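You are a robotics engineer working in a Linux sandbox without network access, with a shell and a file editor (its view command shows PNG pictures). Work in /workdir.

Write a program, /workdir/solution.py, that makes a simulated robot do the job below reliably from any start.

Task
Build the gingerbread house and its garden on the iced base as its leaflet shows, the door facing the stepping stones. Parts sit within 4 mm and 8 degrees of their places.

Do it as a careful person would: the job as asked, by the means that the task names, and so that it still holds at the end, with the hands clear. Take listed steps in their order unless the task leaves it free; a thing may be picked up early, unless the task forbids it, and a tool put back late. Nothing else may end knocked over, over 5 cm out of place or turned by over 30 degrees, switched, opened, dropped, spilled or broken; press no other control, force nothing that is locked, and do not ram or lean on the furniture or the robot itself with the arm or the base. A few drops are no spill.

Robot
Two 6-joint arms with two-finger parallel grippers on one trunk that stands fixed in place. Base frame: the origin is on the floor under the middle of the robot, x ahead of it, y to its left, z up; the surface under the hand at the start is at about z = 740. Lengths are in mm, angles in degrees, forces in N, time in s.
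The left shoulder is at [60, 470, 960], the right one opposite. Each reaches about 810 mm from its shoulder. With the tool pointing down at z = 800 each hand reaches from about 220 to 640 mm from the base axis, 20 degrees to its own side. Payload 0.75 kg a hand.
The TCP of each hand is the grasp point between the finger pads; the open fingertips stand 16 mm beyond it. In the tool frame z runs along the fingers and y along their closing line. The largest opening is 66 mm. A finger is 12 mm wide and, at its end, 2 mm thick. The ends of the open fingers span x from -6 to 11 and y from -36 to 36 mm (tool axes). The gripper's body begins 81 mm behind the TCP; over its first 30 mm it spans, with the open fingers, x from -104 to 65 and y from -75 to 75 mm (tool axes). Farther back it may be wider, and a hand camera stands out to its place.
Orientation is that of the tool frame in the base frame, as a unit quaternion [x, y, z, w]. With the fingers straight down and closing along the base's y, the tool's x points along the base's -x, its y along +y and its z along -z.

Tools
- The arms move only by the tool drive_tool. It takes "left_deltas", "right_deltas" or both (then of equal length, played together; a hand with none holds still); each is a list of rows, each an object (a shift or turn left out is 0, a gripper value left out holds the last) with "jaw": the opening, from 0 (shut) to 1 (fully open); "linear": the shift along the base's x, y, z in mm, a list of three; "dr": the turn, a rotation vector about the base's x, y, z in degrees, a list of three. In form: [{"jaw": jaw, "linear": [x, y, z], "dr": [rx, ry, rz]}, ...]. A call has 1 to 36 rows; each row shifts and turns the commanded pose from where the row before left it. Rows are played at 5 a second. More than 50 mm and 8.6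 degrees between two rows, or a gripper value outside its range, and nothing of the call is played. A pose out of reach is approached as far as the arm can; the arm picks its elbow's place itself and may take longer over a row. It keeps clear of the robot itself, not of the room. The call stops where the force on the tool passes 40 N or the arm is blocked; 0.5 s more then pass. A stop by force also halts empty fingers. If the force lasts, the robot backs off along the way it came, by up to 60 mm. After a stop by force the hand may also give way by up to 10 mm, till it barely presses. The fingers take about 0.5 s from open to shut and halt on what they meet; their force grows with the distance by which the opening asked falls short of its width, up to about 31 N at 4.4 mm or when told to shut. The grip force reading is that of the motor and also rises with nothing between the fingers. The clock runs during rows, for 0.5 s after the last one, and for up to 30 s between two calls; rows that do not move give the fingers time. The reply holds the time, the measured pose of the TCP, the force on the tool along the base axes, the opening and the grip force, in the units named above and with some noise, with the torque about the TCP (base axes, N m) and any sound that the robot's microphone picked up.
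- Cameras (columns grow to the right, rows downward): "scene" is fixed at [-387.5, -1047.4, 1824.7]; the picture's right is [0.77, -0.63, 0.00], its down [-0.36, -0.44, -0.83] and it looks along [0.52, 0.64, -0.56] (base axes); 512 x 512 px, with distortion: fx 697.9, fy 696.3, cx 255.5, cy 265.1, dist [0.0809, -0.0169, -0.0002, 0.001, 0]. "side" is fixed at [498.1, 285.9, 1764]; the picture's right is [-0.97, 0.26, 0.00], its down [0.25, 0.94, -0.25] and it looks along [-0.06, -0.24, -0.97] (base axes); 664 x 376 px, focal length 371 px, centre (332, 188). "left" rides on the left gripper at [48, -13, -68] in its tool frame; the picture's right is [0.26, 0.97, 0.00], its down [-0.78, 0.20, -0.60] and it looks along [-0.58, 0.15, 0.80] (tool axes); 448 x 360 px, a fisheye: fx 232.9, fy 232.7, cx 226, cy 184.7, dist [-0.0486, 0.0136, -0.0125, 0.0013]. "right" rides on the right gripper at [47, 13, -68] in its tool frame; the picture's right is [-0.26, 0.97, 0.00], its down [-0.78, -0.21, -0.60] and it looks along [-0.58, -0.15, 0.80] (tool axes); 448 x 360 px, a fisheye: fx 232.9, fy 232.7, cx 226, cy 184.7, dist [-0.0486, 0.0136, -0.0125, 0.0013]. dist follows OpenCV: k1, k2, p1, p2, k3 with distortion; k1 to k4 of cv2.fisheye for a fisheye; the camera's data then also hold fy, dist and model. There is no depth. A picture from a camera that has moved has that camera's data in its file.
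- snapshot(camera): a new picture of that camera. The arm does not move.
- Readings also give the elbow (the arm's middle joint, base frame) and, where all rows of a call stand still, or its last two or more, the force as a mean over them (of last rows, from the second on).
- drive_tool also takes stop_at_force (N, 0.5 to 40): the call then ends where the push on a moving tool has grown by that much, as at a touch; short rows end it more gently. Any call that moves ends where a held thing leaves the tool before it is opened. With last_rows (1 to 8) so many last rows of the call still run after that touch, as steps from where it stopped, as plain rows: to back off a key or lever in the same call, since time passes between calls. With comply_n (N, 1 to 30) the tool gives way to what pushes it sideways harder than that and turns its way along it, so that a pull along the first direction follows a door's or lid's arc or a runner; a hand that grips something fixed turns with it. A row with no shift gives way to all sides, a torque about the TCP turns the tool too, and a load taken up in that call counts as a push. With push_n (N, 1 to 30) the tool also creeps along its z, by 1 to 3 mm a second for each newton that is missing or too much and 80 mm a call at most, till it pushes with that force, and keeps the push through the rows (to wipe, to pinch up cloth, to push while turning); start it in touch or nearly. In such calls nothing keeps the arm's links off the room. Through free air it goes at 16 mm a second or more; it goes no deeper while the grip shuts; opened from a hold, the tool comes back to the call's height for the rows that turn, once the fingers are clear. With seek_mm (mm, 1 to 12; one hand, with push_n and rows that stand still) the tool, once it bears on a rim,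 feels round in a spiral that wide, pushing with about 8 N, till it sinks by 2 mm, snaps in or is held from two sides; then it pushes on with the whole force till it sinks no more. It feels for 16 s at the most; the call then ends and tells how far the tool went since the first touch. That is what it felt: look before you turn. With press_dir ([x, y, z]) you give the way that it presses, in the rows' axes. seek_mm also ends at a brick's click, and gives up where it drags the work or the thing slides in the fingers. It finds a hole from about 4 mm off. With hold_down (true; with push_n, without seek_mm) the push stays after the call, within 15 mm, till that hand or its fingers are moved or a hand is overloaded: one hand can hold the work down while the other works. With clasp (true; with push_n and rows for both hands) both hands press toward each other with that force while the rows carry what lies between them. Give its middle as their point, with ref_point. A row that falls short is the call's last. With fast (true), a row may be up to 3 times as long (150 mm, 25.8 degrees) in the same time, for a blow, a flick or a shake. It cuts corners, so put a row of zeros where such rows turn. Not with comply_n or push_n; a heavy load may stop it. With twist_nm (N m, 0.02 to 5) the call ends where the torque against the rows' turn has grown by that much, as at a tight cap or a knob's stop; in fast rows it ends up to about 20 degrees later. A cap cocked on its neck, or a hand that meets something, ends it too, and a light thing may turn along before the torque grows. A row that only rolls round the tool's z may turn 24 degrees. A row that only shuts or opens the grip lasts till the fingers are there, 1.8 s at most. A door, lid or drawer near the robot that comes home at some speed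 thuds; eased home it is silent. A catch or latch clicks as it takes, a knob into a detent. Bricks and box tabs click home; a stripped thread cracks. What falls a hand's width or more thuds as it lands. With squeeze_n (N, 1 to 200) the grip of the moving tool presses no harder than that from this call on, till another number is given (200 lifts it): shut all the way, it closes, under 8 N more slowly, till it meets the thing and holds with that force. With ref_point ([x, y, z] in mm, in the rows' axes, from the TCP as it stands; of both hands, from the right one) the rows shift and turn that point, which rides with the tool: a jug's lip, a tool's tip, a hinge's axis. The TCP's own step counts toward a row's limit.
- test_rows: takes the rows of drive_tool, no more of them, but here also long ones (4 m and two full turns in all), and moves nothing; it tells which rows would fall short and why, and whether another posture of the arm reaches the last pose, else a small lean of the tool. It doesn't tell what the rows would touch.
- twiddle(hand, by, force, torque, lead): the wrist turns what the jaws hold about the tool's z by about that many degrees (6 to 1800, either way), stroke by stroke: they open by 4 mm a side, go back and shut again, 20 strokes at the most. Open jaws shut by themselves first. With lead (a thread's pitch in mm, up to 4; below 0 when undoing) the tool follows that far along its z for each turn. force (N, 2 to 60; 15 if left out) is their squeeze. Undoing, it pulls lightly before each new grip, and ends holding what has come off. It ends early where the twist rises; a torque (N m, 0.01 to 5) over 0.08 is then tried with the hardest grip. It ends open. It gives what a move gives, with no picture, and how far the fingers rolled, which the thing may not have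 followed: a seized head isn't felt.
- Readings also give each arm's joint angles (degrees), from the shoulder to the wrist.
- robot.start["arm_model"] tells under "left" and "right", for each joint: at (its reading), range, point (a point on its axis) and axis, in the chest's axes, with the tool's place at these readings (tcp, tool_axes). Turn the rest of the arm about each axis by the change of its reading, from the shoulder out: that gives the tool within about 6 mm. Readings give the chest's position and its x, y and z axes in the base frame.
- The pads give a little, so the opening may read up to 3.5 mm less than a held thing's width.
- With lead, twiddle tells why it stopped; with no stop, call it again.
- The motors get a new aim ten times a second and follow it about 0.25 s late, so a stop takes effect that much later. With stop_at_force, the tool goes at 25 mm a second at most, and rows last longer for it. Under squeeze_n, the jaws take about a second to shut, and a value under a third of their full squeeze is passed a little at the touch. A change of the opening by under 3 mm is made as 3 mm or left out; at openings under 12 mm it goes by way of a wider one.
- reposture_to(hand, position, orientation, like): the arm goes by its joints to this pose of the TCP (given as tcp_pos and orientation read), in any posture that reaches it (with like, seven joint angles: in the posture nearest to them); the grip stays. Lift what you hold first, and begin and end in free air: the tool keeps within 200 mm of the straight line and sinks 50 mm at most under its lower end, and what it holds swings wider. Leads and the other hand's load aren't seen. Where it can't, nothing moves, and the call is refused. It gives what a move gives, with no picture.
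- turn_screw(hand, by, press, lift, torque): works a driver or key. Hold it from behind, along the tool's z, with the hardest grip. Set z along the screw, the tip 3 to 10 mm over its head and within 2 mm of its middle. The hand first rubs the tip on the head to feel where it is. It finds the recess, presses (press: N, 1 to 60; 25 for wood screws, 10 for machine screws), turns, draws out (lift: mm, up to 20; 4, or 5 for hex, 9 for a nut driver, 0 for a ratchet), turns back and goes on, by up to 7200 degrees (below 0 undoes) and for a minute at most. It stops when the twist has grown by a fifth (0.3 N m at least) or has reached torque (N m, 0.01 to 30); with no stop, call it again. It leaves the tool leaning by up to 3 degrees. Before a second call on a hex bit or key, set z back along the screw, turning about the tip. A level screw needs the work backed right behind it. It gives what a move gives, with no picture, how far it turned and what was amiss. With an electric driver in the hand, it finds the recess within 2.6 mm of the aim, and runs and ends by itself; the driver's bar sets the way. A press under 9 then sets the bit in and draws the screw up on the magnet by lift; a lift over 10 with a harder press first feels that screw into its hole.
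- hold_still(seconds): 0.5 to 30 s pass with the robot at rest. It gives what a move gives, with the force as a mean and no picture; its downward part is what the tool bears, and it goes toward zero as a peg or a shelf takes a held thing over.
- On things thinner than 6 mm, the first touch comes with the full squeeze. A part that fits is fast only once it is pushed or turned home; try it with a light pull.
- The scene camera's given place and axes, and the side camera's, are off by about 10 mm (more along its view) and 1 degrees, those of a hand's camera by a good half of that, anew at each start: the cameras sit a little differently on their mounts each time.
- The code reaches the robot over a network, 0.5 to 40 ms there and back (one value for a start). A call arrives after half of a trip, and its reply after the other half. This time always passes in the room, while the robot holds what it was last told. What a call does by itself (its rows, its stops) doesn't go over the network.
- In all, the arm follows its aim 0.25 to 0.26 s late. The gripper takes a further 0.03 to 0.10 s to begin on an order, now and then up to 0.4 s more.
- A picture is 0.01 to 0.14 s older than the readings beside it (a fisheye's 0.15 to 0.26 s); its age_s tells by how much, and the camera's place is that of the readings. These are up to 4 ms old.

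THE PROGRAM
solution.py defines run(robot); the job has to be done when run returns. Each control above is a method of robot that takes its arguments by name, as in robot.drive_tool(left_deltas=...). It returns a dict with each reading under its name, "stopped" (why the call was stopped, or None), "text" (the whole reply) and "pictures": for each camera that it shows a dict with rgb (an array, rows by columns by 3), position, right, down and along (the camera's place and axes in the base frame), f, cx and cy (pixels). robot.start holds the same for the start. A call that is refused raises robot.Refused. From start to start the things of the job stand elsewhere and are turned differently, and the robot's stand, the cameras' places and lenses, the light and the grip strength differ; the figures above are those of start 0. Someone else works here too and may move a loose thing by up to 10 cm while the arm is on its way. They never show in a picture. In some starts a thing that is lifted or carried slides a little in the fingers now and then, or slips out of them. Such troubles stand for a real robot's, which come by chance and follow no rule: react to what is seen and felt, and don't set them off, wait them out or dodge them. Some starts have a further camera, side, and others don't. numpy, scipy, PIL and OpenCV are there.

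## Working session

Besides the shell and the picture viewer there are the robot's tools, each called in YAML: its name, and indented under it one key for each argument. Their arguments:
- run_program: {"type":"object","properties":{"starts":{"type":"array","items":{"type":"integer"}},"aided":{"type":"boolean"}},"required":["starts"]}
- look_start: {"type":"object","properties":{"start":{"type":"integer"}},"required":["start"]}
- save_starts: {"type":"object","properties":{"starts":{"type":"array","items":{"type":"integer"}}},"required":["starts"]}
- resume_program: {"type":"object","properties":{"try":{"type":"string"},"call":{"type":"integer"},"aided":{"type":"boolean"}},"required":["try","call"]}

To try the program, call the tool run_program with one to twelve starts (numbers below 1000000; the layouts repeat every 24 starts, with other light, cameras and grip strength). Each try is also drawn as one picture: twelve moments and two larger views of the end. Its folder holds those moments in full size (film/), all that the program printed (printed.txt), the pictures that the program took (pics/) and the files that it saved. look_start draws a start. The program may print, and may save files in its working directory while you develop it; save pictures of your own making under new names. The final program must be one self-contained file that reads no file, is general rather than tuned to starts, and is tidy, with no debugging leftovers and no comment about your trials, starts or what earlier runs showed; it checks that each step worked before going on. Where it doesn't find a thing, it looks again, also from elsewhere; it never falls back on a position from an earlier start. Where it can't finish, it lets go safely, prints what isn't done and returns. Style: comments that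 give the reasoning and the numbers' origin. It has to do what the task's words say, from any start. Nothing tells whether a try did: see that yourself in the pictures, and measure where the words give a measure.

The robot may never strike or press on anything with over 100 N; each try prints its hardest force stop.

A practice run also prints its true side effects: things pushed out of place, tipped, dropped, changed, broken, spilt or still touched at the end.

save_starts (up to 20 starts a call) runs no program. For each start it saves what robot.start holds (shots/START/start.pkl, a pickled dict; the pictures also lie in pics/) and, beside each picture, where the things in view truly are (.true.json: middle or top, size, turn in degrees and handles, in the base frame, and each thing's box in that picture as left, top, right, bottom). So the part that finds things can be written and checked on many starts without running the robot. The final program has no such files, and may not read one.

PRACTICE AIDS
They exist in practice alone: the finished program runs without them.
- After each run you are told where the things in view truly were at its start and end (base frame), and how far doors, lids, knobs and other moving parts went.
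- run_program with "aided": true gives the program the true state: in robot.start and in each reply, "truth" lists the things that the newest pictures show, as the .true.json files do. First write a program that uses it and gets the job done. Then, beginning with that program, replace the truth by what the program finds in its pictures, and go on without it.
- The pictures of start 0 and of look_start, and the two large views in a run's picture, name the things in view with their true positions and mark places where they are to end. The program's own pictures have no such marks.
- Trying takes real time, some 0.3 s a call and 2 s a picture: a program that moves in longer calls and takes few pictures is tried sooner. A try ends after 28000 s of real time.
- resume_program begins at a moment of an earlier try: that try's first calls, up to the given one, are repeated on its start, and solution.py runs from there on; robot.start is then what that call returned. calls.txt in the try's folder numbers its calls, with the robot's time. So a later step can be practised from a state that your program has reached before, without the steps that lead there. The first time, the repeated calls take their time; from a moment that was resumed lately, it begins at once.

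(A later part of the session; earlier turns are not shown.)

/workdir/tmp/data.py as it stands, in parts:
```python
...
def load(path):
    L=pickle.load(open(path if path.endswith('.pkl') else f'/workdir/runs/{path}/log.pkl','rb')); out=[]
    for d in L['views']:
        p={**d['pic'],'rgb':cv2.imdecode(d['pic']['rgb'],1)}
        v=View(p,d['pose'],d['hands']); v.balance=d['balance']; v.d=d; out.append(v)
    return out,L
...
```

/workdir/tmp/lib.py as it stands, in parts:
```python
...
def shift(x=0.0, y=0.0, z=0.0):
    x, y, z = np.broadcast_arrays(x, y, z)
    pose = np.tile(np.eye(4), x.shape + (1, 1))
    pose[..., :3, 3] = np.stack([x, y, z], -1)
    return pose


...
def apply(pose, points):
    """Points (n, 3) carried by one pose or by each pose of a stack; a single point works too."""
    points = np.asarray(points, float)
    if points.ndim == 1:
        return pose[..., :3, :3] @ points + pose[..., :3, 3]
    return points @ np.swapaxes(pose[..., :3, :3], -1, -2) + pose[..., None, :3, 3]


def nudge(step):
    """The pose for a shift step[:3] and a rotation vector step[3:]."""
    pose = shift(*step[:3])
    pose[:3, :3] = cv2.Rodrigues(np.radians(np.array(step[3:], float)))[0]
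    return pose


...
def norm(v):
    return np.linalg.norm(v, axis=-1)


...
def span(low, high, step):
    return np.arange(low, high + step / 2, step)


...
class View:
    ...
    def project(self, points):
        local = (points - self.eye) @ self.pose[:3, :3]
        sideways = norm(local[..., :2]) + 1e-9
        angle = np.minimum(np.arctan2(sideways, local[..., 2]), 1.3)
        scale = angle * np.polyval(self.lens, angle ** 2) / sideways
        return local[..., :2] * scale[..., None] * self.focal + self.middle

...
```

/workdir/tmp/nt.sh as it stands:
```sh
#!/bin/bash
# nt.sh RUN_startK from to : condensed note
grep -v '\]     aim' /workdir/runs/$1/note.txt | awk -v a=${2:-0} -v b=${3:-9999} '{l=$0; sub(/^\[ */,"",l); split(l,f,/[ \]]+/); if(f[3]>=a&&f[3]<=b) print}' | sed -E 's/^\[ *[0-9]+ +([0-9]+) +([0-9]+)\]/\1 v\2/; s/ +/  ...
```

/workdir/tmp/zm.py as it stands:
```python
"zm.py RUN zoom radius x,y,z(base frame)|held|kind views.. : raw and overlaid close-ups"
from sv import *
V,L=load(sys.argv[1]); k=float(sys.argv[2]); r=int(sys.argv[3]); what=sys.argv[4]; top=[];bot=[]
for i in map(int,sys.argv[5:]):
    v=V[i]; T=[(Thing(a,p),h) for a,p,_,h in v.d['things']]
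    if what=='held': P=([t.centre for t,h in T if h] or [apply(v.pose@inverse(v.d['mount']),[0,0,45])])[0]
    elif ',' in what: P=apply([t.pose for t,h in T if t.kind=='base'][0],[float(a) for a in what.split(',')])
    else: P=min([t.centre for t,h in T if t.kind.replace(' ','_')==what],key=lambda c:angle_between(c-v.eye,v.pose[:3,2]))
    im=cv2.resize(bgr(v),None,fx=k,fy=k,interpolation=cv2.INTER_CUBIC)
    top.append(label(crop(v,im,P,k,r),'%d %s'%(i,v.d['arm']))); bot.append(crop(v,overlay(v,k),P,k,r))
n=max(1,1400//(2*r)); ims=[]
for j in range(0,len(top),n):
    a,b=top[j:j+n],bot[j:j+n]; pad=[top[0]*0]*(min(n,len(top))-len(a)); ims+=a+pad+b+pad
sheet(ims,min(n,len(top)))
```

```bash
cd /workdir; for k in 7; do echo == $k; tmp/nt.sh 027_start$k | grep -v "sight_base" | cut -c1-150; done; for k in 0 3 10; do echo == $k; tmp/nt.sh 027_start$k | grep -E "REFUSED|TROUBLE|lower|SEATED|side|under|cap z|closed|AT" | cut -c1-130| head -48; done
```

```text
== 7
148 v23 confirm roof [612 -238 757] 0.83 0.94
155 v24 confirm roof [705 -265 757] 0.83 0.93
163 v25 confirm candy stick [518 -289 763] 0.68 0.82
171 v26 confirm lollipop [587 -344 749] 0.66 0.86
180 v27 confirm lollipop [319 -268 749] 0.59 0.93
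186 v28 confirm cap [471 -356 767] 0.74 0.92
193 v29 confirm stem [638 -366 762] 0.67 0.78
193 v29 prepare missing [] ['base [549 -19 749]', 'leaflet [889 -50 875]', 'rack [566 289 747]', 'block [491 -288 750]', 'roof [612 -239 758]', 'roof 
214 v30 drag rack [465 288 747] [-100 0 -0]
224 v32 find_holder rack [466 286 746] 8
251 v33 drag base [362 -4 749] [-180 20 -0]
293 v39 find_holder base [380 -12 749] 31
300 v40 inspect stem [636 -367 763]m0.73 n67 [-0 -0 0.1 0.3 -0.1 -0.7]
306 v41 pregrasp m0.52 n73 [-0.5 1 -0.1 -2.5 0.3 0.1]
318 v41 closed 17.6/18 force 5.4 [-0.9 -0 -0.1 0.1 -0.3 0]
321 v42 gauge v1 try0 m0.43 n65 [-0.7 -0.3 0.3 1.4 2.4 -0.5] 
321 v42 pick True stem [637 -366 784] right tilt 19 gap 17.6 slack 24
331 v43 gauge v1 try0 m0.86 n61 [0.7 0.6 0.6 4.2 -2.5 -1.5] 
342 v45 gauge v2 try0 m0.61 n114 [0.7 0.5 -0.9 3.5 -1.4 -1.1] 
342 v45 lower stem right tilt 20 slack 26
350 v47 gauge v2 try0 m0.73 n87 [0.4 0.9 1.2 3.1 -1.7 -1.1] AT [-0.6 1.1 7.8 0.4 -1.5 0.4]
354 v49 gauge v2 try0 m0.79 n84 [-0.4 0.7 -0.5 3.4 1.3 -1.3] AT [0.3 -0.1 -0 -0.5 1.1 0.2]
367 v52 side stem 51 64.6751046505512 130.68494231717563
373 v53 side stem 52 64.80697600120244 180.70490700683465
381 v54 side stem 53 66.36581296153298 129.4968249517158
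381 v54 verify SEATED stem [441 -29 766]m0.80 n122 [0.5 0.4 0.2 -0.6 0.2 -0.3]
389 v55 inspect cap [471 -357 770]m0.96 n24 [-0.3 -0.8 0.8 -0.2 -0.1 0]
398 v56 pregrasp m0.70 n36 [-0.4 0.4 0.9 0.2 0.1 -0.2]
408 v56 closed 27.2/28 force 3.9 [0.1 -1.3 -0 0.3 -0 0.2]
411 v57 gauge v1 try0 m0.71 n28 [0.6 0.3 0.2 -3.7 -2.3 1] 
411 v57 pick True cap [471 -358 792] right tilt 14 gap 27.2 slack 41
419 v57 cap z [0.21 -0.57 -0.8]
427 v59 under 58 5.679863042752428 138.39584241197994
432 v60 under 59 34.891639620651986 145.07479545427475
435 v61 under 60 53.72864039895377 140.39614291923084
456 v62 under 61 58.89921917616664 139.73681638541686
472 v63 gauge v1 try0 m0.77 n27 [-0.1 -0.1 -0.3 -0.2 0.2 -0.5] 
482 v65 gauge v2 try0 m0.67 n52 [-0.2 -0.2 1.4 3 -2.6 -0.2] 
482 v65 lower cap right tilt 14 slack 23
489 v67 gauge v2 try0 m0.65 n49 [-0.4 0.8 0.4 3.7 -0.8 -0.7] AT [-0.1 -0.5 3.4 0.6 -3.6 -0.2]
493 v69 gauge v2 try0 m0.67 n49 [-0.1 0.3 -2.6 2.2 1.2 -1.1] AT [0.6 0.6 2.9 -1 -2.4 1]
498 v71 lower cap right tilt 10 slack 19
505 v73 gauge v2 try0 m0.65 n50 [-0.3 0.1 -0 2.6 3.1 -0.5] AT [0 -0.7 3.1 -3.3 -2.7 0.2]
508 v75 gauge v2 try0 m0.72 n51 [-0.2 0.4 -1.2 2.9 0.7 -0.9] AT [0.8 1.4 2.7 -0.4 -3.1 0.4]
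513 v77 lower cap right tilt 16 slack 21
520 v79 gauge v2 try0 m0.60 n53 [-0 0.3 0.4 3.3 1.2 -0.8] AT [0.3 -0.4 3.5 -1.3 -3.5 0.3]
524 v81 gauge v2 try0 m0.70 n50 [0.1 -0 -1.1 2.4 -1.2 -0.6] AT [2 1.5 2.8 1.8 -2.8 -0.5]
528 v83 lower cap right tilt 21 slack 20
536 v85 gauge v2 try0 m0.60 n54 [0.4 -0.1 -0.4 -1.3 -2.2 0.3] AT [0.7 1.7 6.9 2.6 1.3 -0.7]
540 v87 lower cap right tilt 22 slack 18
549 v89 gauge v2 try0 m0.64 n52 [-0.1 0.3 0.1 1.7 -2.3 -1.4] AT [-0.6 0.5 4.8 2.7 -2.1 0.4]
552 v91 gauge v2 try0 m0.67 n48 [-0.2 0 -1.4 3.8 1.4 -0.5] AT [0.4 0.7 2.8 -1.2 -3.7 0.2]
557 v93 lower cap right tilt 20 slack 15
565 v95 gauge v2 try0 m0.62 n49 [0.6 0.2 -1.2 0.4 -2.6 -1.3] AT [1.2 -0.7 5.8 2.8 -0.8 0.2]
568 v95 STOP stopped in row 8 (right hand): the held thing left the tool; the commanded pose is now the measured one
568 v95 step TROUBLE the right arm did not get there: stopped in row 8 (right hand): the held thing left the tool; the commanded pose is now the measu
626 v104 follow base [380 -11 749]m0.86 n1493 [0.2 -0.7 0.3 0 0 0.1]
626 v104 follow rack [466 286 746]m0.74 n838 [-0.9 0 -0.1 -0 -0 0]
626 v104 follow block [491 -288 750]m0.52 n765 [1.5 -0.2 0 -0 -0 0.2]
644 v108 verify SEATED stem [441 -30 766]m0.75 n238 [0.5 0.2 0.2 0.1 -0.3 -0.1]
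644 v108 review done
644 v108 take_stock missing []
657 v109 gauge v1 try0 m0.74 n26 [0.7 -0.5 -4.6 2.7 -2.7 -0.7] 
668 v111 gauge v2 try0 m0.69 n46 [0.2 0 -0.9 1.1 0.3 0.3] 
668 v111 lower cap right tilt 25 slack 28
677 v111 STOP stopped in row 6 (right hand): the held thing left the tool; the commanded pose is now the measured one
678 v111 step TROUBLE the right arm did not get there: stopped in row 6 (right hand): the held thing left the tool; the commanded pose is now the meas
686 v111 STOP stopped in row 5 (right hand): the held thing left the tool; the commanded pose is now the measured one
734 v121 follow base [380 -11 749]m0.93 n1001 [-0.2 1.5 -0.2 -0 0 0.4]
734 v121 follow rack [466 286 746]m0.88 n536 [-0.8 0.6 -0.1 0 0 -0.2]
734 v121 follow block [491 -288 750]m0.66 n1352 [-0.5 -0.7 -0.5 -0 0 -0]
757 v125 verify SEATED stem [441 -27 766]m0.62 n243 [-0.3 -0 0.2 1 0.6 0.3]
757 v125 review done
763 v126 confirm cap [480 -27 772] 0.69 0.9
763 v126 take_stock missing []
766 v127 inspect cap [481 -30 780]m0.96 n28 [0.1 -0.1 1.2 0.1 -0 0.3]
776 v128 pregrasp m0.66 n28 [-0.6 -0.9 -0 -0.1 0.1 0.1]
789 v128 closed 26.2/28 force 3.0 [-0.4 -0.1 0.2 0.1 -0.1 0]
791 v128 STOP stopped in row 4 (right hand): the held thing left the tool; the commanded pose is now the measured one
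792 v128 pick TROUBLE the right hand has lost its load [('pick', 2078), ('glide', 1009), ('follow', 996), ('play', 975), ('check_load', 940)]
792 v128 Traceback (most recent call last):
 ~~~~~~^^
 ~~~~~~~~~^^
 ~^^^^^^^^^^^^
 ^^^^^^^^^^^^^^^^^^^^^^^^^^
TimeoutError: time

793 v129 end; waited 727 cpu 72 calls 567
== 0
412 v58 closed 17.6/18 force 4.4 [0.5 0.7 -1 -0.2 0.1 0.1]
440 v62 lower stem right tilt 17 slack 17
447 v64 gauge v2 try0 m0.80 n79 [0.2 1.1 0.4 3.2 -4.1 -0.7] AT [0.3 -0.3 7.5 -3.1 -1.8 -0.4]
451 v66 gauge v2 try0 m0.87 n73 [0.2 0.9 -1.7 2.6 0.3 -0.6] AT [-0.1 0 0.2 0.6 -0.7 0.3]
467 v69 side stem 68 65.22985380510285 130.881315506081
476 v70 side stem 69 50.22863891683543 129.61362730718665
485 v71 side stem 70 64.42528682506668 129.44384306382588
485 v71 verify SEATED stem [315 93 766]m0.81 n118 [0.2 -0.5 0.2 -0.2 0.3 -0.1]
507 v73 closed 27.6/28 force 3.2 [0 0.5 -0.6 -0.1 0 0.2]
520 v74 cap z [0.13 -0.5 -0.86]
533 v76 under 75 9.345452946163928 169.2295042270173
537 v77 under 76 26.49413495880484 168.0603474133825
540 v78 under 77 47.53986278180987 170.54558680854151
548 v79 under 78 49.405697131970186 170.49331220804916
574 v82 lower cap right tilt 22 slack 22
582 v84 gauge v2 try0 m0.66 n50 [-1.8 -0.3 -0.5 -1.8 8.3 0.5] AT [-1.8 2.3 8.7 -7.4 -2.2 0]
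586 v86 lower cap right tilt 21 slack 20
594 v88 gauge v2 try0 m0.66 n52 [0.2 0.4 -0.1 -0.9 0.1 -0.4] AT [0 -1.2 3.7 -0.7 0.3 0.5]
597 v90 gauge v2 try0 m0.78 n51 [0.2 -0.6 -0.5 -0.9 -2.9 1.2] AT [-0.8 0.5 2.5 2.2 2.9 -0.2]
610 v93 side cap 92 20.911106234021307 125.29953031015306
618 v94 side cap 93 19.9006172754524 130.30022415702786
622 v95 side cap 94 19.956414433661323 129.33346183634393
622 v95 verify SEATED cap [314 92 786]m0.68 n72 [0.6 0.4 2.3 0.4 -0 -0.3]
645 v97 closed 5.2/6 force 29.4 [-0.3 -0.9 0.4 0.2 0.1 0]
671 v101 lower fence left tilt 0 slack 26
678 v103 gauge v2 try0 m0.76 n99 [-0.3 0.2 -0 -0.2 0.7 0.1] AT [-2.4 -1.8 12.9 -3.1 8.6 -1.1]
683 v105 lower fence left tilt 11 slack 29
690 v107 gauge v2 try0 m0.77 n85 [0.1 -0 0.4 -0.2 0.2 0] AT [-0.7 0.7 8.4 -0 8.8 -0.2]
696 v109 gauge v2 try0 m0.85 n80 [0.1 0.1 0.3 -0.3 -0.7 -0.1] AT [0.5 -0.8 5.9 -0.2 0.8 -0.1]
700 v111 gauge v2 try0 m0.85 n70 [0.1 0 -0.4 -0.1 0.5 -0.1] AT [-0.2 0.6 0.6 0.4 -0.5 -0.2]
707 v113 verify SEATED fence [451 133 768]m0.77 n120 [-0.4 -0.6 0.2 -1.8 -0.3 0.3]
726 v115 closed 5.2/6 force 30.7 [0.5 -0.8 0.4 -0 0.2 -0.2]
746 v119 lower fence left tilt 14 slack 34
754 v121 gauge v2 try0 m0.74 n76 [-0.1 0.2 0.5 -0.4 0.3 -0.2] AT [-0.2 -0.4 7.7 -1.8 8.7 -1.3]
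760 v123 gauge v2 try0 m0.69 n65 [0.1 0.3 0.2 -0.6 0 -0.1] AT [0.6 -0.7 4.4 -0.2 -0 0.2]
763 v125 gauge v2 try0 m0.69 n59 [0 0.1 -0.1 -0.6 0.1 -0.1] AT [0.1 0.4 -0.1 -0.1 -0.3 -0.1]
770 v127 verify SEATED fence [325 127 768]m0.77 n101 [0 -0 0.1 -1 -0.1 -0.2]
796 v129 closed 5.2/6 force 26.3 [0.4 -0.2 -0.1 0.1 0 -0.1]
821 v133 lower fence left tilt 0 slack 40
829 v135 gauge v2 try1 m0.64 n105 [-0.3 0.8 -0.1 -0.2 -3.5 -0.2] AT [-1.8 2.1 11.4 3.6 5.8 -0.2]
833 v137 lower fence left tilt 10 slack 39
840 v139 gauge v2 try0 m0.72 n97 [0.2 0.5 -0.2 1.2 -0.2 -0.2] AT [-3.8 -0.8 8.5 -1.5 9.1 0.2]
846 v141 gauge v2 try0 m0.86 n74 [-0.1 0.9 0.2 -0.2 -0 -0.2] AT [0.6 0.9 4.2 1.7 -0 -0.2]
850 v143 gauge v2 try0 m0.79 n70 [0.3 0.6 -0.7 -0.4 0 -0.2] AT [0.7 -0.6 0.6 0.2 0.1 -0.1]
857 v145 verify SEATED fence [264 125 768]m0.77 n121 [0.5 0.2 0.3 1.5 0.1 0]
879 v149 verify SEATED fence [450 133 768]m0.82 n187 [-0.4 0.2 0.3 -0 -0.2 0.1]
879 v149 verify SEATED fence [264 124 768]m0.74 n252 [0.5 -0.3 0.2 0.4 0.3 0.4]
879 v149 verify SEATED fence [326 127 768]m0.86 n198 [-0.4 0.3 -0.1 -0.3 -0.4 -0.1]
== 3
288 v38 closed 17.9/18 force 4.1 [-1.6 -0.2 -1.2 -0 -0.1 -0.2]
315 v42 lower stem right tilt 30 slack 23
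323 v44 gauge v2 try0 m0.72 n130 [-0.6 0.6 0.8 0.6 1 -0.4] AT [0.7 0.4 12.2 -0.2 0.8 -0.2]
327 v46 gauge v2 try0 m0.83 n100 [0 0.6 -0.5 0.5 0.4 -0.4] AT [0.3 0.6 0.1 0.1 0.4 0.2]
343 v49 side stem 48 65.14408879895264 149.1700860307591
347 v50 side stem 49 50.79741812339791 130.59700869321273
354 v51 side stem 50 65.50241071705597 179.3500852287906
354 v51 verify SEATED stem [303 106 765]m0.65 n122 [0.3 0.4 0.1 0.1 0.1 -0]
375 v53 closed 27.5/28 force 3.2 [-0.3 0.5 -0.2 -0.2 0 0.2]
386 v54 cap z [0.09 -0.37 -0.92]
392 v56 under 55 5.219118360708572 141.58999123339106
397 v57 under 56 27.191870632457377 125.82441578291903
401 v58 under 57 40.34816345617767 134.87089455423464
410 v59 under 58 58.477088952729176 124.52666078840498
435 v62 lower cap right tilt 27 slack 23
443 v64 gauge v2 try0 m0.71 n53 [-0.1 -0.2 -0.8 -1.2 1.1 1] AT [-1.2 0.7 3.5 1.9 -0 -0.6]
446 v66 gauge v2 try1 m0.61 n53 [-0.6 -0.2 -2.5 -2.4 0.3 2] AT [0.6 -0 2.1 2.5 -1.8 -0.6]
463 v69 side cap 68 20.804547919247256 128.80556979635256
467 v70 side cap 69 20.093330152164878 128.98709711592207
472 v71 side cap 70 19.94906396155389 129.38567323799998
472 v71 verify SEATED cap [303 106 786]m0.67 n72 [0 -0.3 2.1 0.6 0.2 0]
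495 v73 closed 5.1/6 force 23.9 [0 -0.1 0.9 0.2 -0 0.2]
513 v77 lower fence left tilt 0 slack 30
521 v79 gauge v2 try0 m0.59 n100 [-0.5 0.1 -0.6 3.2 -1.5 -0.9] AT [1.4 0.8 9.8 -0.3 -7.9 -0]
527 v81 gauge v2 try0 m0.76 n79 [0.5 0.7 -0.3 -0.2 0.6 -1] AT [-0.3 -0.7 5.2 -3.3 -0.5 0.5]
530 v83 gauge v2 try0 m0.74 n75 [0.1 0.7 0.2 -0 0.1 -1] AT [-0.1 -0 0.8 -0 -0 0.2]
537 v85 verify SEATED fence [440 145 767]m0.82 n121 [0.1 -0.1 0.1 0.1 -0.2 -0.1]
566 v89 closed 5.4/6 force 23.7 [-0.9 -0.3 -0.4 0.1 0.1 0.1]
584 v93 lower fence left tilt 11 slack 36
591 v95 gauge v2 try0 m0.53 n93 [0.5 -0.1 -0.9 1.3 3.5 -1] AT [0.1 0.2 9.7 0.6 5.7 1.5]
597 v97 gauge v2 try0 m0.69 n69 [-0.4 0.3 0 -0.3 -2.9 -0.6] AT [0.6 -0.5 5.8 -1.5 3 -0.8]
601 v99 gauge v2 try0 m0.67 n63 [0.2 0.2 -0.7 -0.2 1.1 -0.8] AT [1.1 -0.2 0.8 0.2 -1 0.3]
608 v101 verify SEATED fence [315 140 767]m0.72 n113 [0.6 -0.6 0 -0.3 -0.2 0.2]
630 v103 closed 5.1/6 force 24.4 [-0.6 0.2 -0.6 0.1 -0.1 0]
646 v107 lower fence left tilt 7 slack 43
654 v109 gauge v2 try0 m0.53 n102 [-0.9 -1 -0.4 4.3 2.3 -0.5] AT [4 -1.1 12.6 -1 -6.9 -0.5]
658 v111 lower fence left tilt 4 slack 41
666 v113 gauge v2 try0 m0.64 n102 [0.1 0.1 0.9 -0.2 0.2 -0.7] AT [-3.9 2.7 13.2 4.5 9.3 -0.6]
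670 v115 lower fence left tilt 15 slack 40
680 v117 gauge v2 try0 m0.75 n93 [-0.3 0 0.7 1.7 -0.8 -0.5] AT [-1.6 -0.7 6.9 -1.9 8.5 0.4]
686 v119 gauge v2 try0 m0.77 n73 [-0.1 0 -0 -0 -0.2 -0.3] AT [1.4 -0.5 5.1 1.7 -0.2 -0]
689 v121 gauge v2 try0 m0.77 n71 [0.4 -0.1 -0.6 -0.2 0.2 -0.6] AT [0.1 -0.6 0.5 0.5 0.4 0.4]
696 v123 verify SEATED fence [253 138 767]m0.72 n126 [-0.2 -0 0.1 0.5 0.4 0.1]
716 v127 verify SEATED fence [253 137 767]m0.79 n234 [0.3 -0.3 0.2 0.1 0.2 0.2]
716 v127 verify SEATED fence [440 144 767]m0.81 n163 [0.6 -0.3 0.1 -0.7 0 0.1]
716 v127 verify SEATED fence [315 140 767]m0.82 n202 [-0.7 0.4 -0.1 1.1 0.2 0.1]
716 v127 verify SEATED cap [303 105 786]m0.78 n144 [0.1 -0.2 2.5 0.8 0.6 -0.2]
716 v127 verify SEATED stem [303 105 765]m0.68 n83 [0.3 -0.3 -0 0 -0 0.1]
== 10
400 v58 closed 20.0/23 force 5.1 [0 -0 -0.5 -0.1 0 -0.1]
479 v67 step TROUBLE no stem can be found [('step', 2497), ('build_in', 2475)]
560 v80 closed 17.8/18 force 3.6 [-0.5 0.3 0.6 -0.1 0.2 -0]
579 v84 lower stem right tilt 26 slack 37
586 v86 gauge v2 try0 m0.70 n116 [0.1 -0.5 0.3 -1.6 0.1 -0.8] AT [-0.1 0.2 9.8 0 0 0.1]
590 v88 gauge v2 try0 m0.68 n110 [0.4 -0.6 -1.3 -0.6 -1.2 -0.4] AT [-0.5 -0 0.3 0.5 1.6 0.3]
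602 v91 side stem 90 35.43226170086053 179.66025596028305
611 v92 side stem 91 66.03382429996346 130.618409290743
616 v93 side stem 92 65.64809677054156 149.5488183781667
616 v93 verify SEATED stem [281 -70 766]m0.76 n117 [0.4 -0.1 -1.6 3.2 -0 3.4]
639 v95 closed 27.2/28 force 4.3 [-0.5 0.4 -0.6 -0 0 -0.1]
655 v96 cap z [0.19 -0.72 -0.66]
661 v98 under 97 11.8916709140948 138.5411424866594
667 v99 under 98 34.33551951713226 140.47365634201884
670 v100 under 99 34.21654421104063 139.82126276592996
679 v101 under 100 64.23908683865234 139.3043715195167
703 v104 lower cap right tilt 1 slack 39
710 v106 gauge v2 try0 m0.57 n52 [1.1 -0.4 -1.8 -6.3 -3.4 -0.2] AT [-0.5 1.1 4.9 7 -1.9 -0.2]
714 v108 gauge v2 try0 m0.62 n45 [-0.6 0.1 -0.3 -0.1 -7.7 1.6] AT [-0.5 -1.5 1.8 1.5 -7.3 -1.1]
719 v110 lower cap right tilt 9 slack 36
726 v112 gauge v2 try0 m0.60 n46 [2.3 -0.9 -1.4 -4.6 -6.3 -1.6] AT [-0.8 0.6 5.5 6.6 -4.6 0.8]
730 v114 gauge v2 try2 m0.68 n47 [1.2 -0.4 -1.3 -2.3 -10.3 -1.5] AT [-1.1 -1.2 3 4.7 -7 1.2]
761 v119 lower cap right tilt 32 slack 18
769 v121 gauge v2 try0 m0.75 n47 [-0 0.2 -0 0.2 0.4 0] AT [0.6 -0.1 3.9 -0.3 0.3 0.1]
773 v123 gauge v2 try0 m0.68 n57 [1 -0.1 -3.2 -2.3 -3.5 0.2] AT [-1.3 -0 3.1 2.8 -2.5 -0.4]
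778 v125 lower cap right tilt 32 slack 16
785 v127 gauge v2 try1 m0.64 n56 [0.5 -0.2 -0.5 0.7 -4.2 -0.4] AT [-0.7 0.1 5.1 0.7 -3.7 1.5]
789 v129 gauge v2 try0 m0.75 n59 [2.1 0.3 -3.3 0.1 -0.3 0.6] AT [-1.4 0.5 3.8 -0.4 -0.1 -0.2]
793 v131 lower cap right tilt 39 slack 16
803 v133 gauge v2 try0 m0.68 n60 [0.8 0.2 -0.9 1.5 -0.9 -0.6] AT [0.6 0.4 4.5 -0.6 -0.9 1.6]
807 v135 gauge v2 try0 m0.71 n62 [5.6 -0.1 -3.9 0.1 -2.5 0.7] AT [-2.4 2.6 5.1 0.2 -2.7 0]
865 v140 closed 27.2/28 force 3.6 [-0.3 -0.4 -1.2 -0 0 -0]
889 v144 lower cap right tilt 4 slack 40
897 v146 gauge v2 try0 m0.67 n50 [0.3 -0.3 -0.7 -1.4 -3 0.9] AT [-0.5 -0.9 5.6 -3.3 -0.4 -0.8]
901 v148 gauge v2 try0 m0.67 n42 [-0.2 -0.3 -0.5 -0.2 -3.8 0.3] AT [-1 1.1 2.4 -3.4 1.2 -0.4]
914 v151 side cap 150 20.195735256747327 149.82188653445868
918 v152 side cap 151 19.898315278682944 128.83707435565523
922 v153 side cap 152 19.745928750381868 129.30615549611207
922 v153 verify SEATED cap [281 -69 786]m0.80 n64 [0.4 0.8 2 0.1 0.3 -0.1]
945 v155 closed 5.0/6 force 31.8 [-0.1 -0.6 0.1 0 -0 0.2]
970 v159 lower fence left tilt 0 slack 38
979 v161 gauge v2 try0 m0.54 n103 [0.1 1.6 -0 0.2 -0.5 0.8] AT [1.8 -1.6 11.7 -2.2 -8.8 -0.5]
984 v163 lower fence left tilt 10 slack 33
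992 v165 gauge v2 try0 m0.62 n95 [0.1 1.1 -0.8 1.1 1 0.5] AT [-1.6 0.7 10 1 8.2 0.4]
998 v167 gauge v2 try0 m0.64 n73 [0.3 1.4 -0.2 0.1 0.2 0.4] AT [1.4 -0.2 4.9 -1.1 -0.2 -0.1]
1002 v169 gauge v2 try0 m0.67 n69 [-0 1.2 -0.2 -0.3 0.6 0.2] AT [0.6 -0.3 1 -0.6 -0.5 0]
1009 v171 verify SEATED fence [259 72 768]m0.67 n119 [0.2 -0.3 0.2 -0.6 0 0.1]
1033 v173 closed 5.2/6 force 31.8 [0.6 0.3 1.4 -0.1 -0 -0.2]
```

```bash
cd /workdir/tmp; python3 zm.py 027_start7 9 170 held 58 59 60 61; cp a.png b.png; python3 zm.py 027_start7 7 230 stem 51 52 53
```

```text
(no output)
```

View /workdir/tmp/b.png

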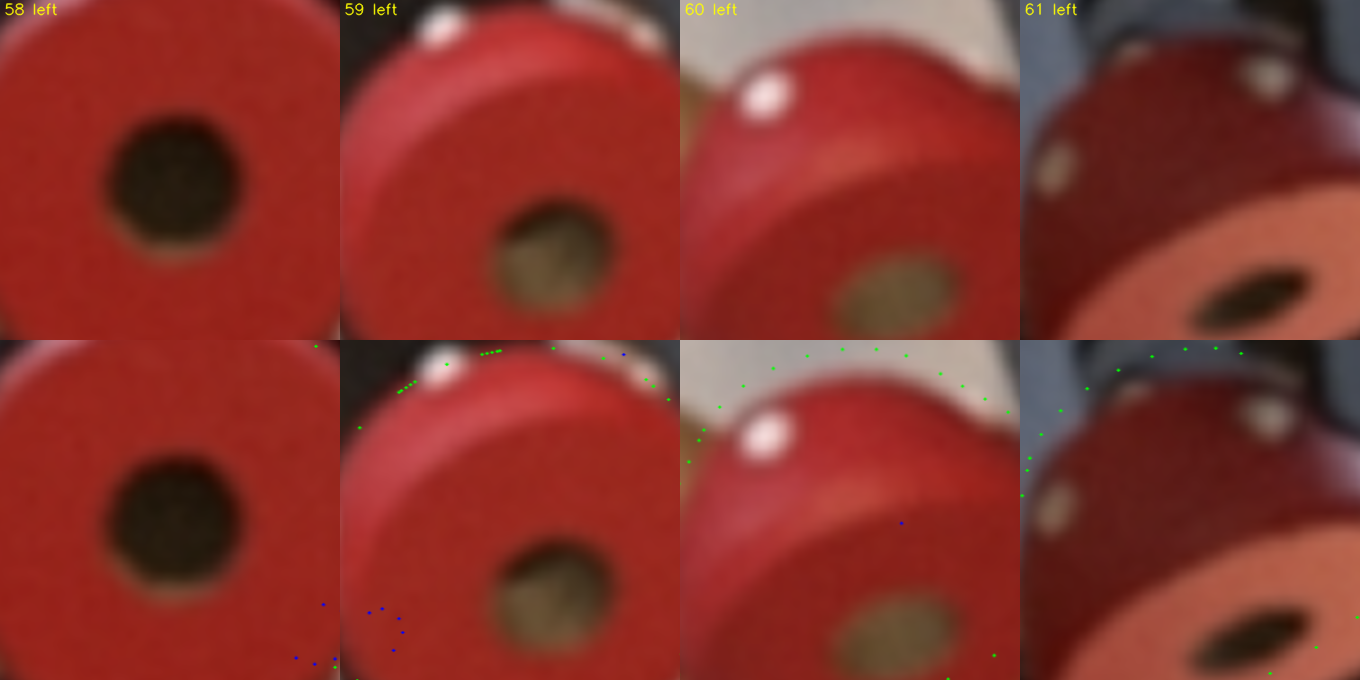

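View /workdir/tmp/a.png

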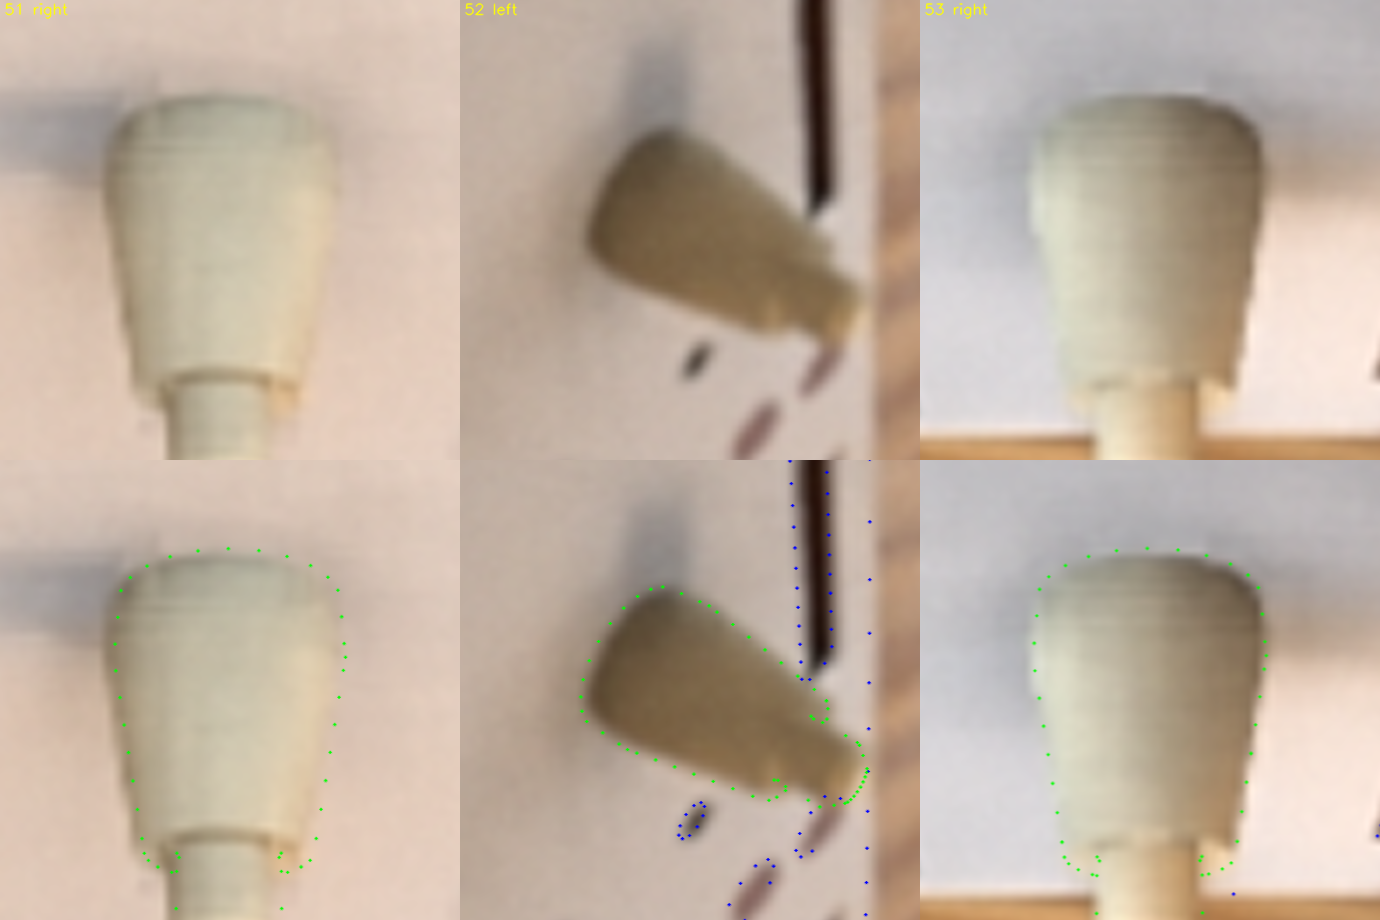

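```bash
cd /workdir/tmp; python3 zm.py 027_start10 6 230 held 98 99 100; cp a.png b.png; python3 zm.py 027_start3 5.5 230 held 56 57 58; grep -n -A3 "'cap'" ../src/d_edges.py
```

```text
122:    ('stem', 'cream', 2.5), ('cap', 'red', 2.5))}
123-EAVES = [(35, 53.9), (0, 82.9)]
124-EDGES['door gable'] = {
125-    'ginger': np.array([edge for edge in EDGES['window gable']['ginger'] if norm(edge[:3]) > 14]),
--
146:                      placed(shift(-18, -68, 20), EDGES['cap']['red'])])}
```

View /workdir/tmp/b.png

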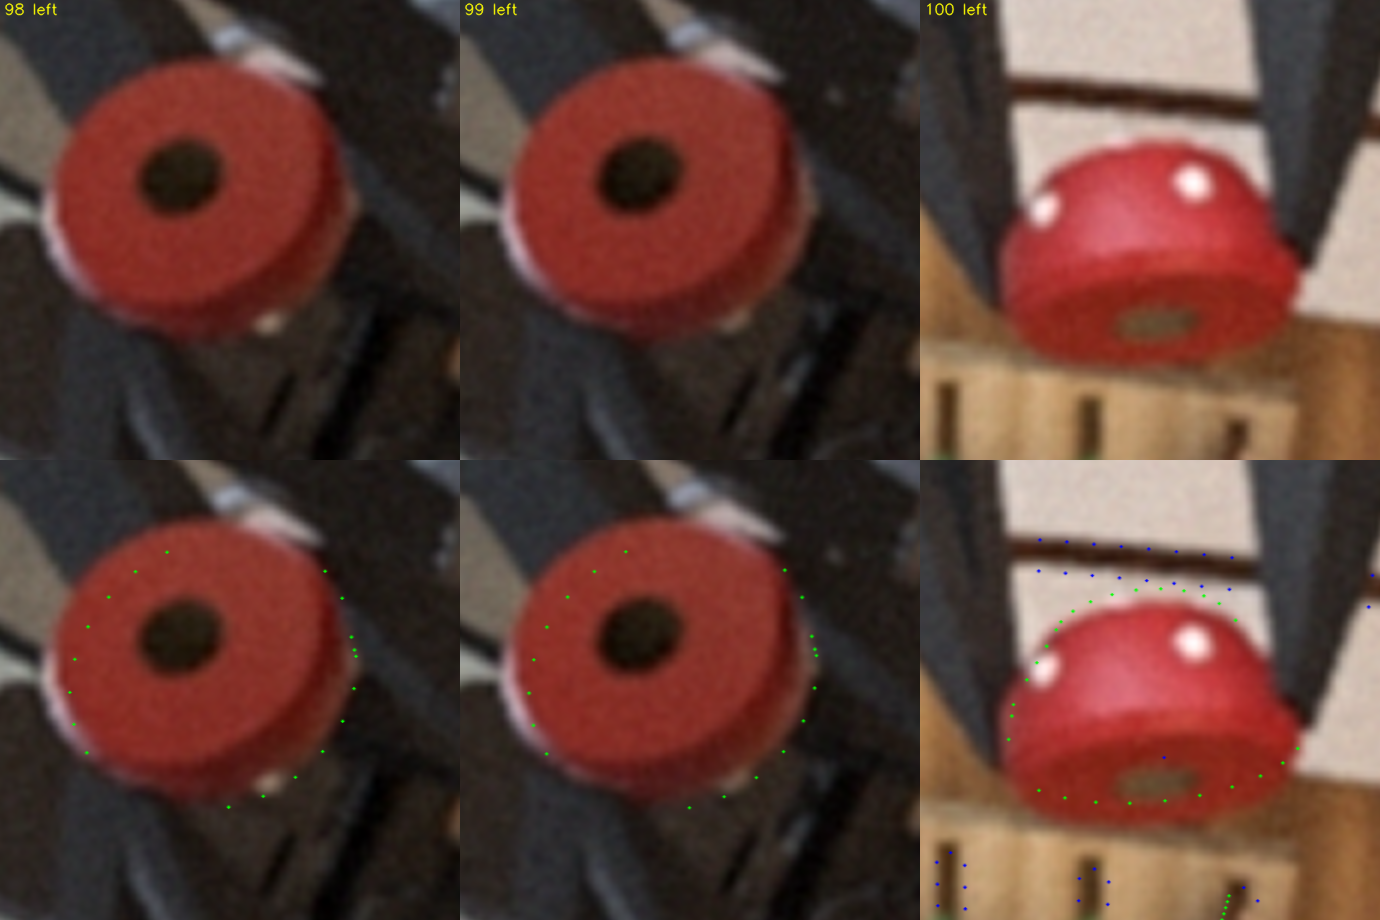

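View /workdir/tmp/a.png

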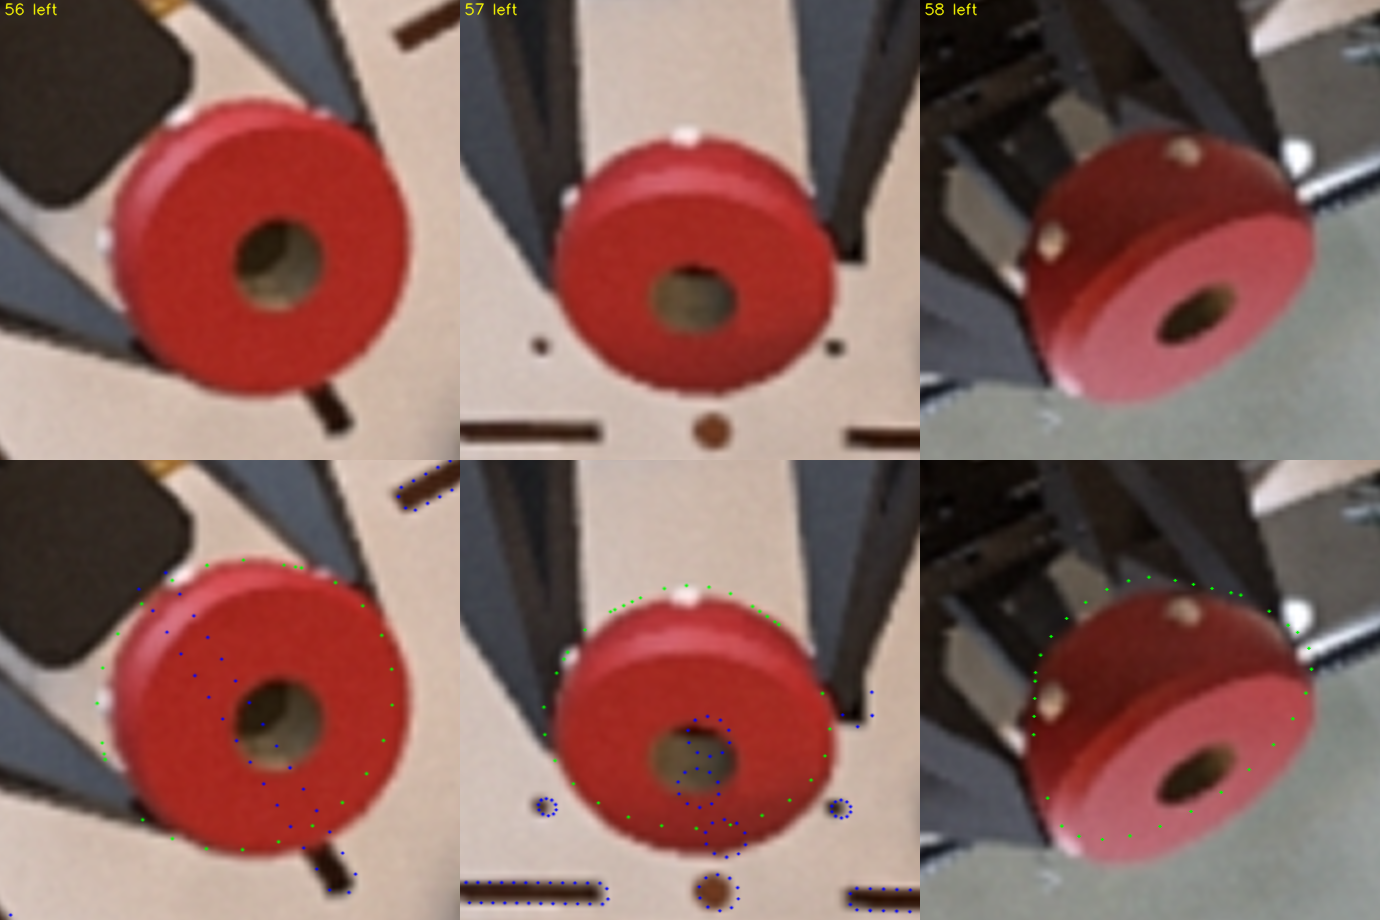

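```bash
cd /workdir/tmp; cat > cap.py <<'EOF'
from sv import *
sets={'027_start3':[54,55,56,57,58],'027_start7':[57,58,59,60,61],'027_start10':[96,97,98,100],'027_start0':[74,75,76,77,78]}
D=np.array([[np.cos(a),np.sin(a)] for a in np.radians(span(0,350,10))]); data=[]
for r,ids in sets.items():
    V,L=load(r); vs=[]
    for i in ids:
        v=V[i]; P=[p for a,p,_,h in v.d['things'] if h][0]; c=v.project(apply(P,[0,0,5]))
        rgb=cv2.resize(v.rgb,None,fx=4,fy=4,interpolation=cv2.INTER_CUBIC); l=np.log(np.maximum(rgb,0)+6)
        m=((l[...,0]-l[...,1]>0.5)&(l[...,1]-l[...,2]<0.45)&(rgb[...,0]>35)).astype(np.uint8); m=cv2.morphologyEx(m,cv2.MORPH_OPEN,np.ones((9,9)))
        n,lab,st,ce=cv2.connectedComponentsWithStats(m); k=max(range(1,n),key=lambda k:st[k,4]*(norm(ce[k]/4-c)<50))
        pts=(np.argwhere(lab==k)[:,::-1]+.5)/4-.5; vs.append((v,(pts@D.T).max(0)))
    data.append((P,vs))
A=np.radians(span(0,355,5))
def pts(p):
    prof=[(p[0],0),(p[1],p[2]),(p[3],p[4]),(p[5],p[6]),(p[7],p[8])]
    return np.vstack([np.c_[r*np.cos(A),r*np.sin(A),0*A+z] for r,z in prof])
p0=np.array([13.5,14.5,2.5,14,6,12.5,10,9,15.5])
def res(x):
    p=x[:9]; out=[(p-p0)/2]; j=9; Q=pts(p)
    for P,vs in data:
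        T=P@shift(z=-2.5)@nudge(np.r_[x[j:j+5],0]); out.append(x[j:j+5]/[3,3,3,6,6]); j+=5
        for v,s in vs:
            out.append(((v.project(apply(T,Q))+x[j:j+2])@D.T).max(0)-s); out.append(x[j:j+2]/2); j+=2
    return np.concatenate(out)
n=9+sum(5+2*len(v) for _,v in data)
r=least_squares(res,np.r_[p0,np.zeros(n-9)],loss='soft_l1',f_scale=.4); print(r.x[:9].round(2),np.median(np.abs(r.fun))); j=9
for P,vs in data: print(r.x[j:j+5].round(1),r.x[j+5:j+5+2*len(vs)].round(1)); j+=5+2*len(vs)
EOF
python3 cap.py; sed -n 60,146p ../src/d_edges.py
```

```text
[13.43 14.83  3.24 14.    6.   13.83  8.69  9.43 15.27] 0.46446574502953364
[-0.6 -0.2 -0.7  2.   2. ] [-0.3  1.   0.9  1.3  1.8  1.1  0.6  1.6 -0.8  1.2]
[ 1.1 -0.5 -3.  -1.4 -5.4] [-0.3  4.2  0.6  0.6 -1.8 -1.  -1.2  0.1 -0.3 -0.7]
[ 1.2 -0.4 -5.  -2.1  2. ] [-0.3  0.9 -3.5 -0.9  3.7  1.   0.  -5.1]
[ 1.6  0.2 -2.5 -1.7 -2.9] [ 2.8  3.3  0.7  0.4  1.1 -0.4  1.2 -0.4  0.1 -0.5]
    edges = solid_edges(solid, step)
    return edges[edges[:, 2] > solid.half[:, 1].max() - 0.1]


def roof_edges():
    """The plate, the meringue, and four rows of six arcs of icing that bulge toward the eave."""
    plate, _, knob = SOLIDS['roof']
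    row, arc, phase = grid(span(-27.8, 20.2, 16), 18.33 * span(-2.5, 2.5, 1),
                           (-0.35, -0.12, 0.12, 0.35))
    points = np.c_[row + 9.6 * np.cos(np.pi * phase), arc + 18.33 * phase, 0 * row + 8.8]
    out = unit(np.c_[0 * row + 18.33, 9.6 * np.pi * np.sin(np.pi * phase), 0 * row])
    icing = np.vstack([samples(points + 1.3 * side * out, Z, side * out, PAINTED)
                       for side in (1, -1)] + [placed(shift(*KNOB), solid_edges(knob, 4.4))])
    return {'ginger': placed(shift(*plate.at), solid_edges(plate, 7, 0.6)),
            'sugar': icing[knob.distance(icing[:, :3] + 0.5 * icing[:, 3:6]) > -0.2]}


def lollipop_edges():
    edges = solid_edges(SOLIDS['lollipop'][0])
    on_ball = edges[:, 2] > 1 - BALL_RADIUS
    return {'orange': edges[on_ball], 'sugar': edges[~on_ball]}


def on_both_faces(points, out, relief):
    points, out = (np.insert(a, 1, 0, axis=1) for a in (points, out))
    return np.vstack([samples(points + relief * side, side, out, PAINTED) for side in (Y, -Y)])


def dot_edges(height=62.0, radius=5.5, relief=3.7):
    """The round sweet on a gable, whose colour tells the two gables apart."""
    out = apply(turn(2, span(0, 345, 15)), X)[:, :2]
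    return on_both_faces(radius * out + [0, height], out, relief)


def icing_edges(lines, half=1.0, relief=3.5, step=7.0):
    """Lines of icing, 2 mm wide, on a plate; each stands for its mirror image too."""
    points, out = map(np.vstack, zip(*(along(np.array(line, float), step) for line in lines)))
    points, out = (np.vstack([a, (a * [-1, 1])[points[:, 0] > 0]]) for a in (points, out))
    return np.vstack([on_both_faces(points + half * side * out, side * out, relief)
                      for side in (1, -1)])


def window(x, z, half):
    """The bars of a window, each in two halves; those left of the part's middle are left out."""
    rows = [[(x + k * half, z + j * half) for k in (-1, 0, 1) if x + k * half >= 0]
            for j in (-1, 0, 1)]
    return rows + list(zip(*rows))


def leaflet_edges():
    """The card's foot and the lower half of its two sides."""
    face, slant = unit(np.array([-270.0, 0, 125])), unit(np.array([125.0, 0, 270]))
    sides = [samples(span(5, 150, 10)[:, None] * slant - 125 * X + 210 * out, face, out, PAINTED)
             for out in (Y, -Y)]
    return np.vstack([samples(span(-200, 200, 20)[:, None] * Y - 125 * X + Z, face, -slant, PAINTED),
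                      *sides])


RACK_TOP, RACK_SLOTS = 16.0, span(-123, 123, 41)
EDGES = {kind: {colour: solid_edges(SOLIDS[kind][0], step, 0.6)} for kind, colour, step in (
    ('wall', 'ginger', 5), ('window gable', 'ginger', 5),
    ('footed tree', 'green', 3.5), ('pointed tree', 'green', 3.5), ('fence', 'cocoa', 3.5),
    ('stem', 'cream', 2.5), ('cap', 'red', 2.5))}
EAVES = [(35, 53.9), (0, 82.9)]
EDGES['door gable'] = {
    'ginger': np.array([edge for edge in EDGES['window gable']['ginger'] if norm(edge[:3]) > 14]),
    'red': dot_edges(),
    'sugar': icing_edges([EAVES, [(16, 3), (16, 28), (13.6, 37.4), (7.8, 43.5), (0, 46)]])}
EDGES['window gable'].update(green=dot_edges(), sugar=icing_edges([EAVES] + window(0, 28, 12)))
EDGES['wall']['sugar'] = icing_edges(window(16, 35, 9))
EDGES['fence']['sugar'] = icing_edges([[(0, 15.8), (22, 15.8)]], 1.1, 3.1, 4.0)
EDGES['leaflet'] = {'sugar': leaflet_edges()}
EDGES['lollipop'] = lollipop_edges()
EDGES['roof'] = roof_edges()
EDGES['candy stick'] = {'red': np.vstack([   # bands of 10 mm, red and white by turns
    solid_edges(Solid([(4.5, z - 5), (4.5, z + 5)])) for z in span(-50, 50, 20)])}
EDGES['base'] = {'white': np.vstack([top_edges(SOLIDS['base'][1], 12)]
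                                    + [slot_edges(*slot, BASE_TOP) for slot in SLOTS]
                                    + [hole_edges(*hole, BASE_TOP) for hole in HOLES + STONES])}
EDGES['rack'] = {'wood': np.vstack([top_edges(SOLIDS['rack'][0], 14)] + [
    slot_edges(x, 0, 8.2, 186, RACK_TOP) for x in RACK_SLOTS])}
# The block is nearly of the table's colour; its holes and the sweets on it make it stand out.
EDGES['block'] = {
    'wood': np.vstack([solid_edges(SOLIDS['block'][0], 9)] + [
        hole_edges(-18, y, radius, 20) for y, radius in ((69, 2.8), (23, 2.8), (-23, 4.4))]),
    'red': np.vstack([placed(shift(27.5, 0, 24.5) @ turn(0, 90), EDGES['candy stick']['red']),
                      placed(shift(-18, -68, 20), EDGES['cap']['red'])])}
```

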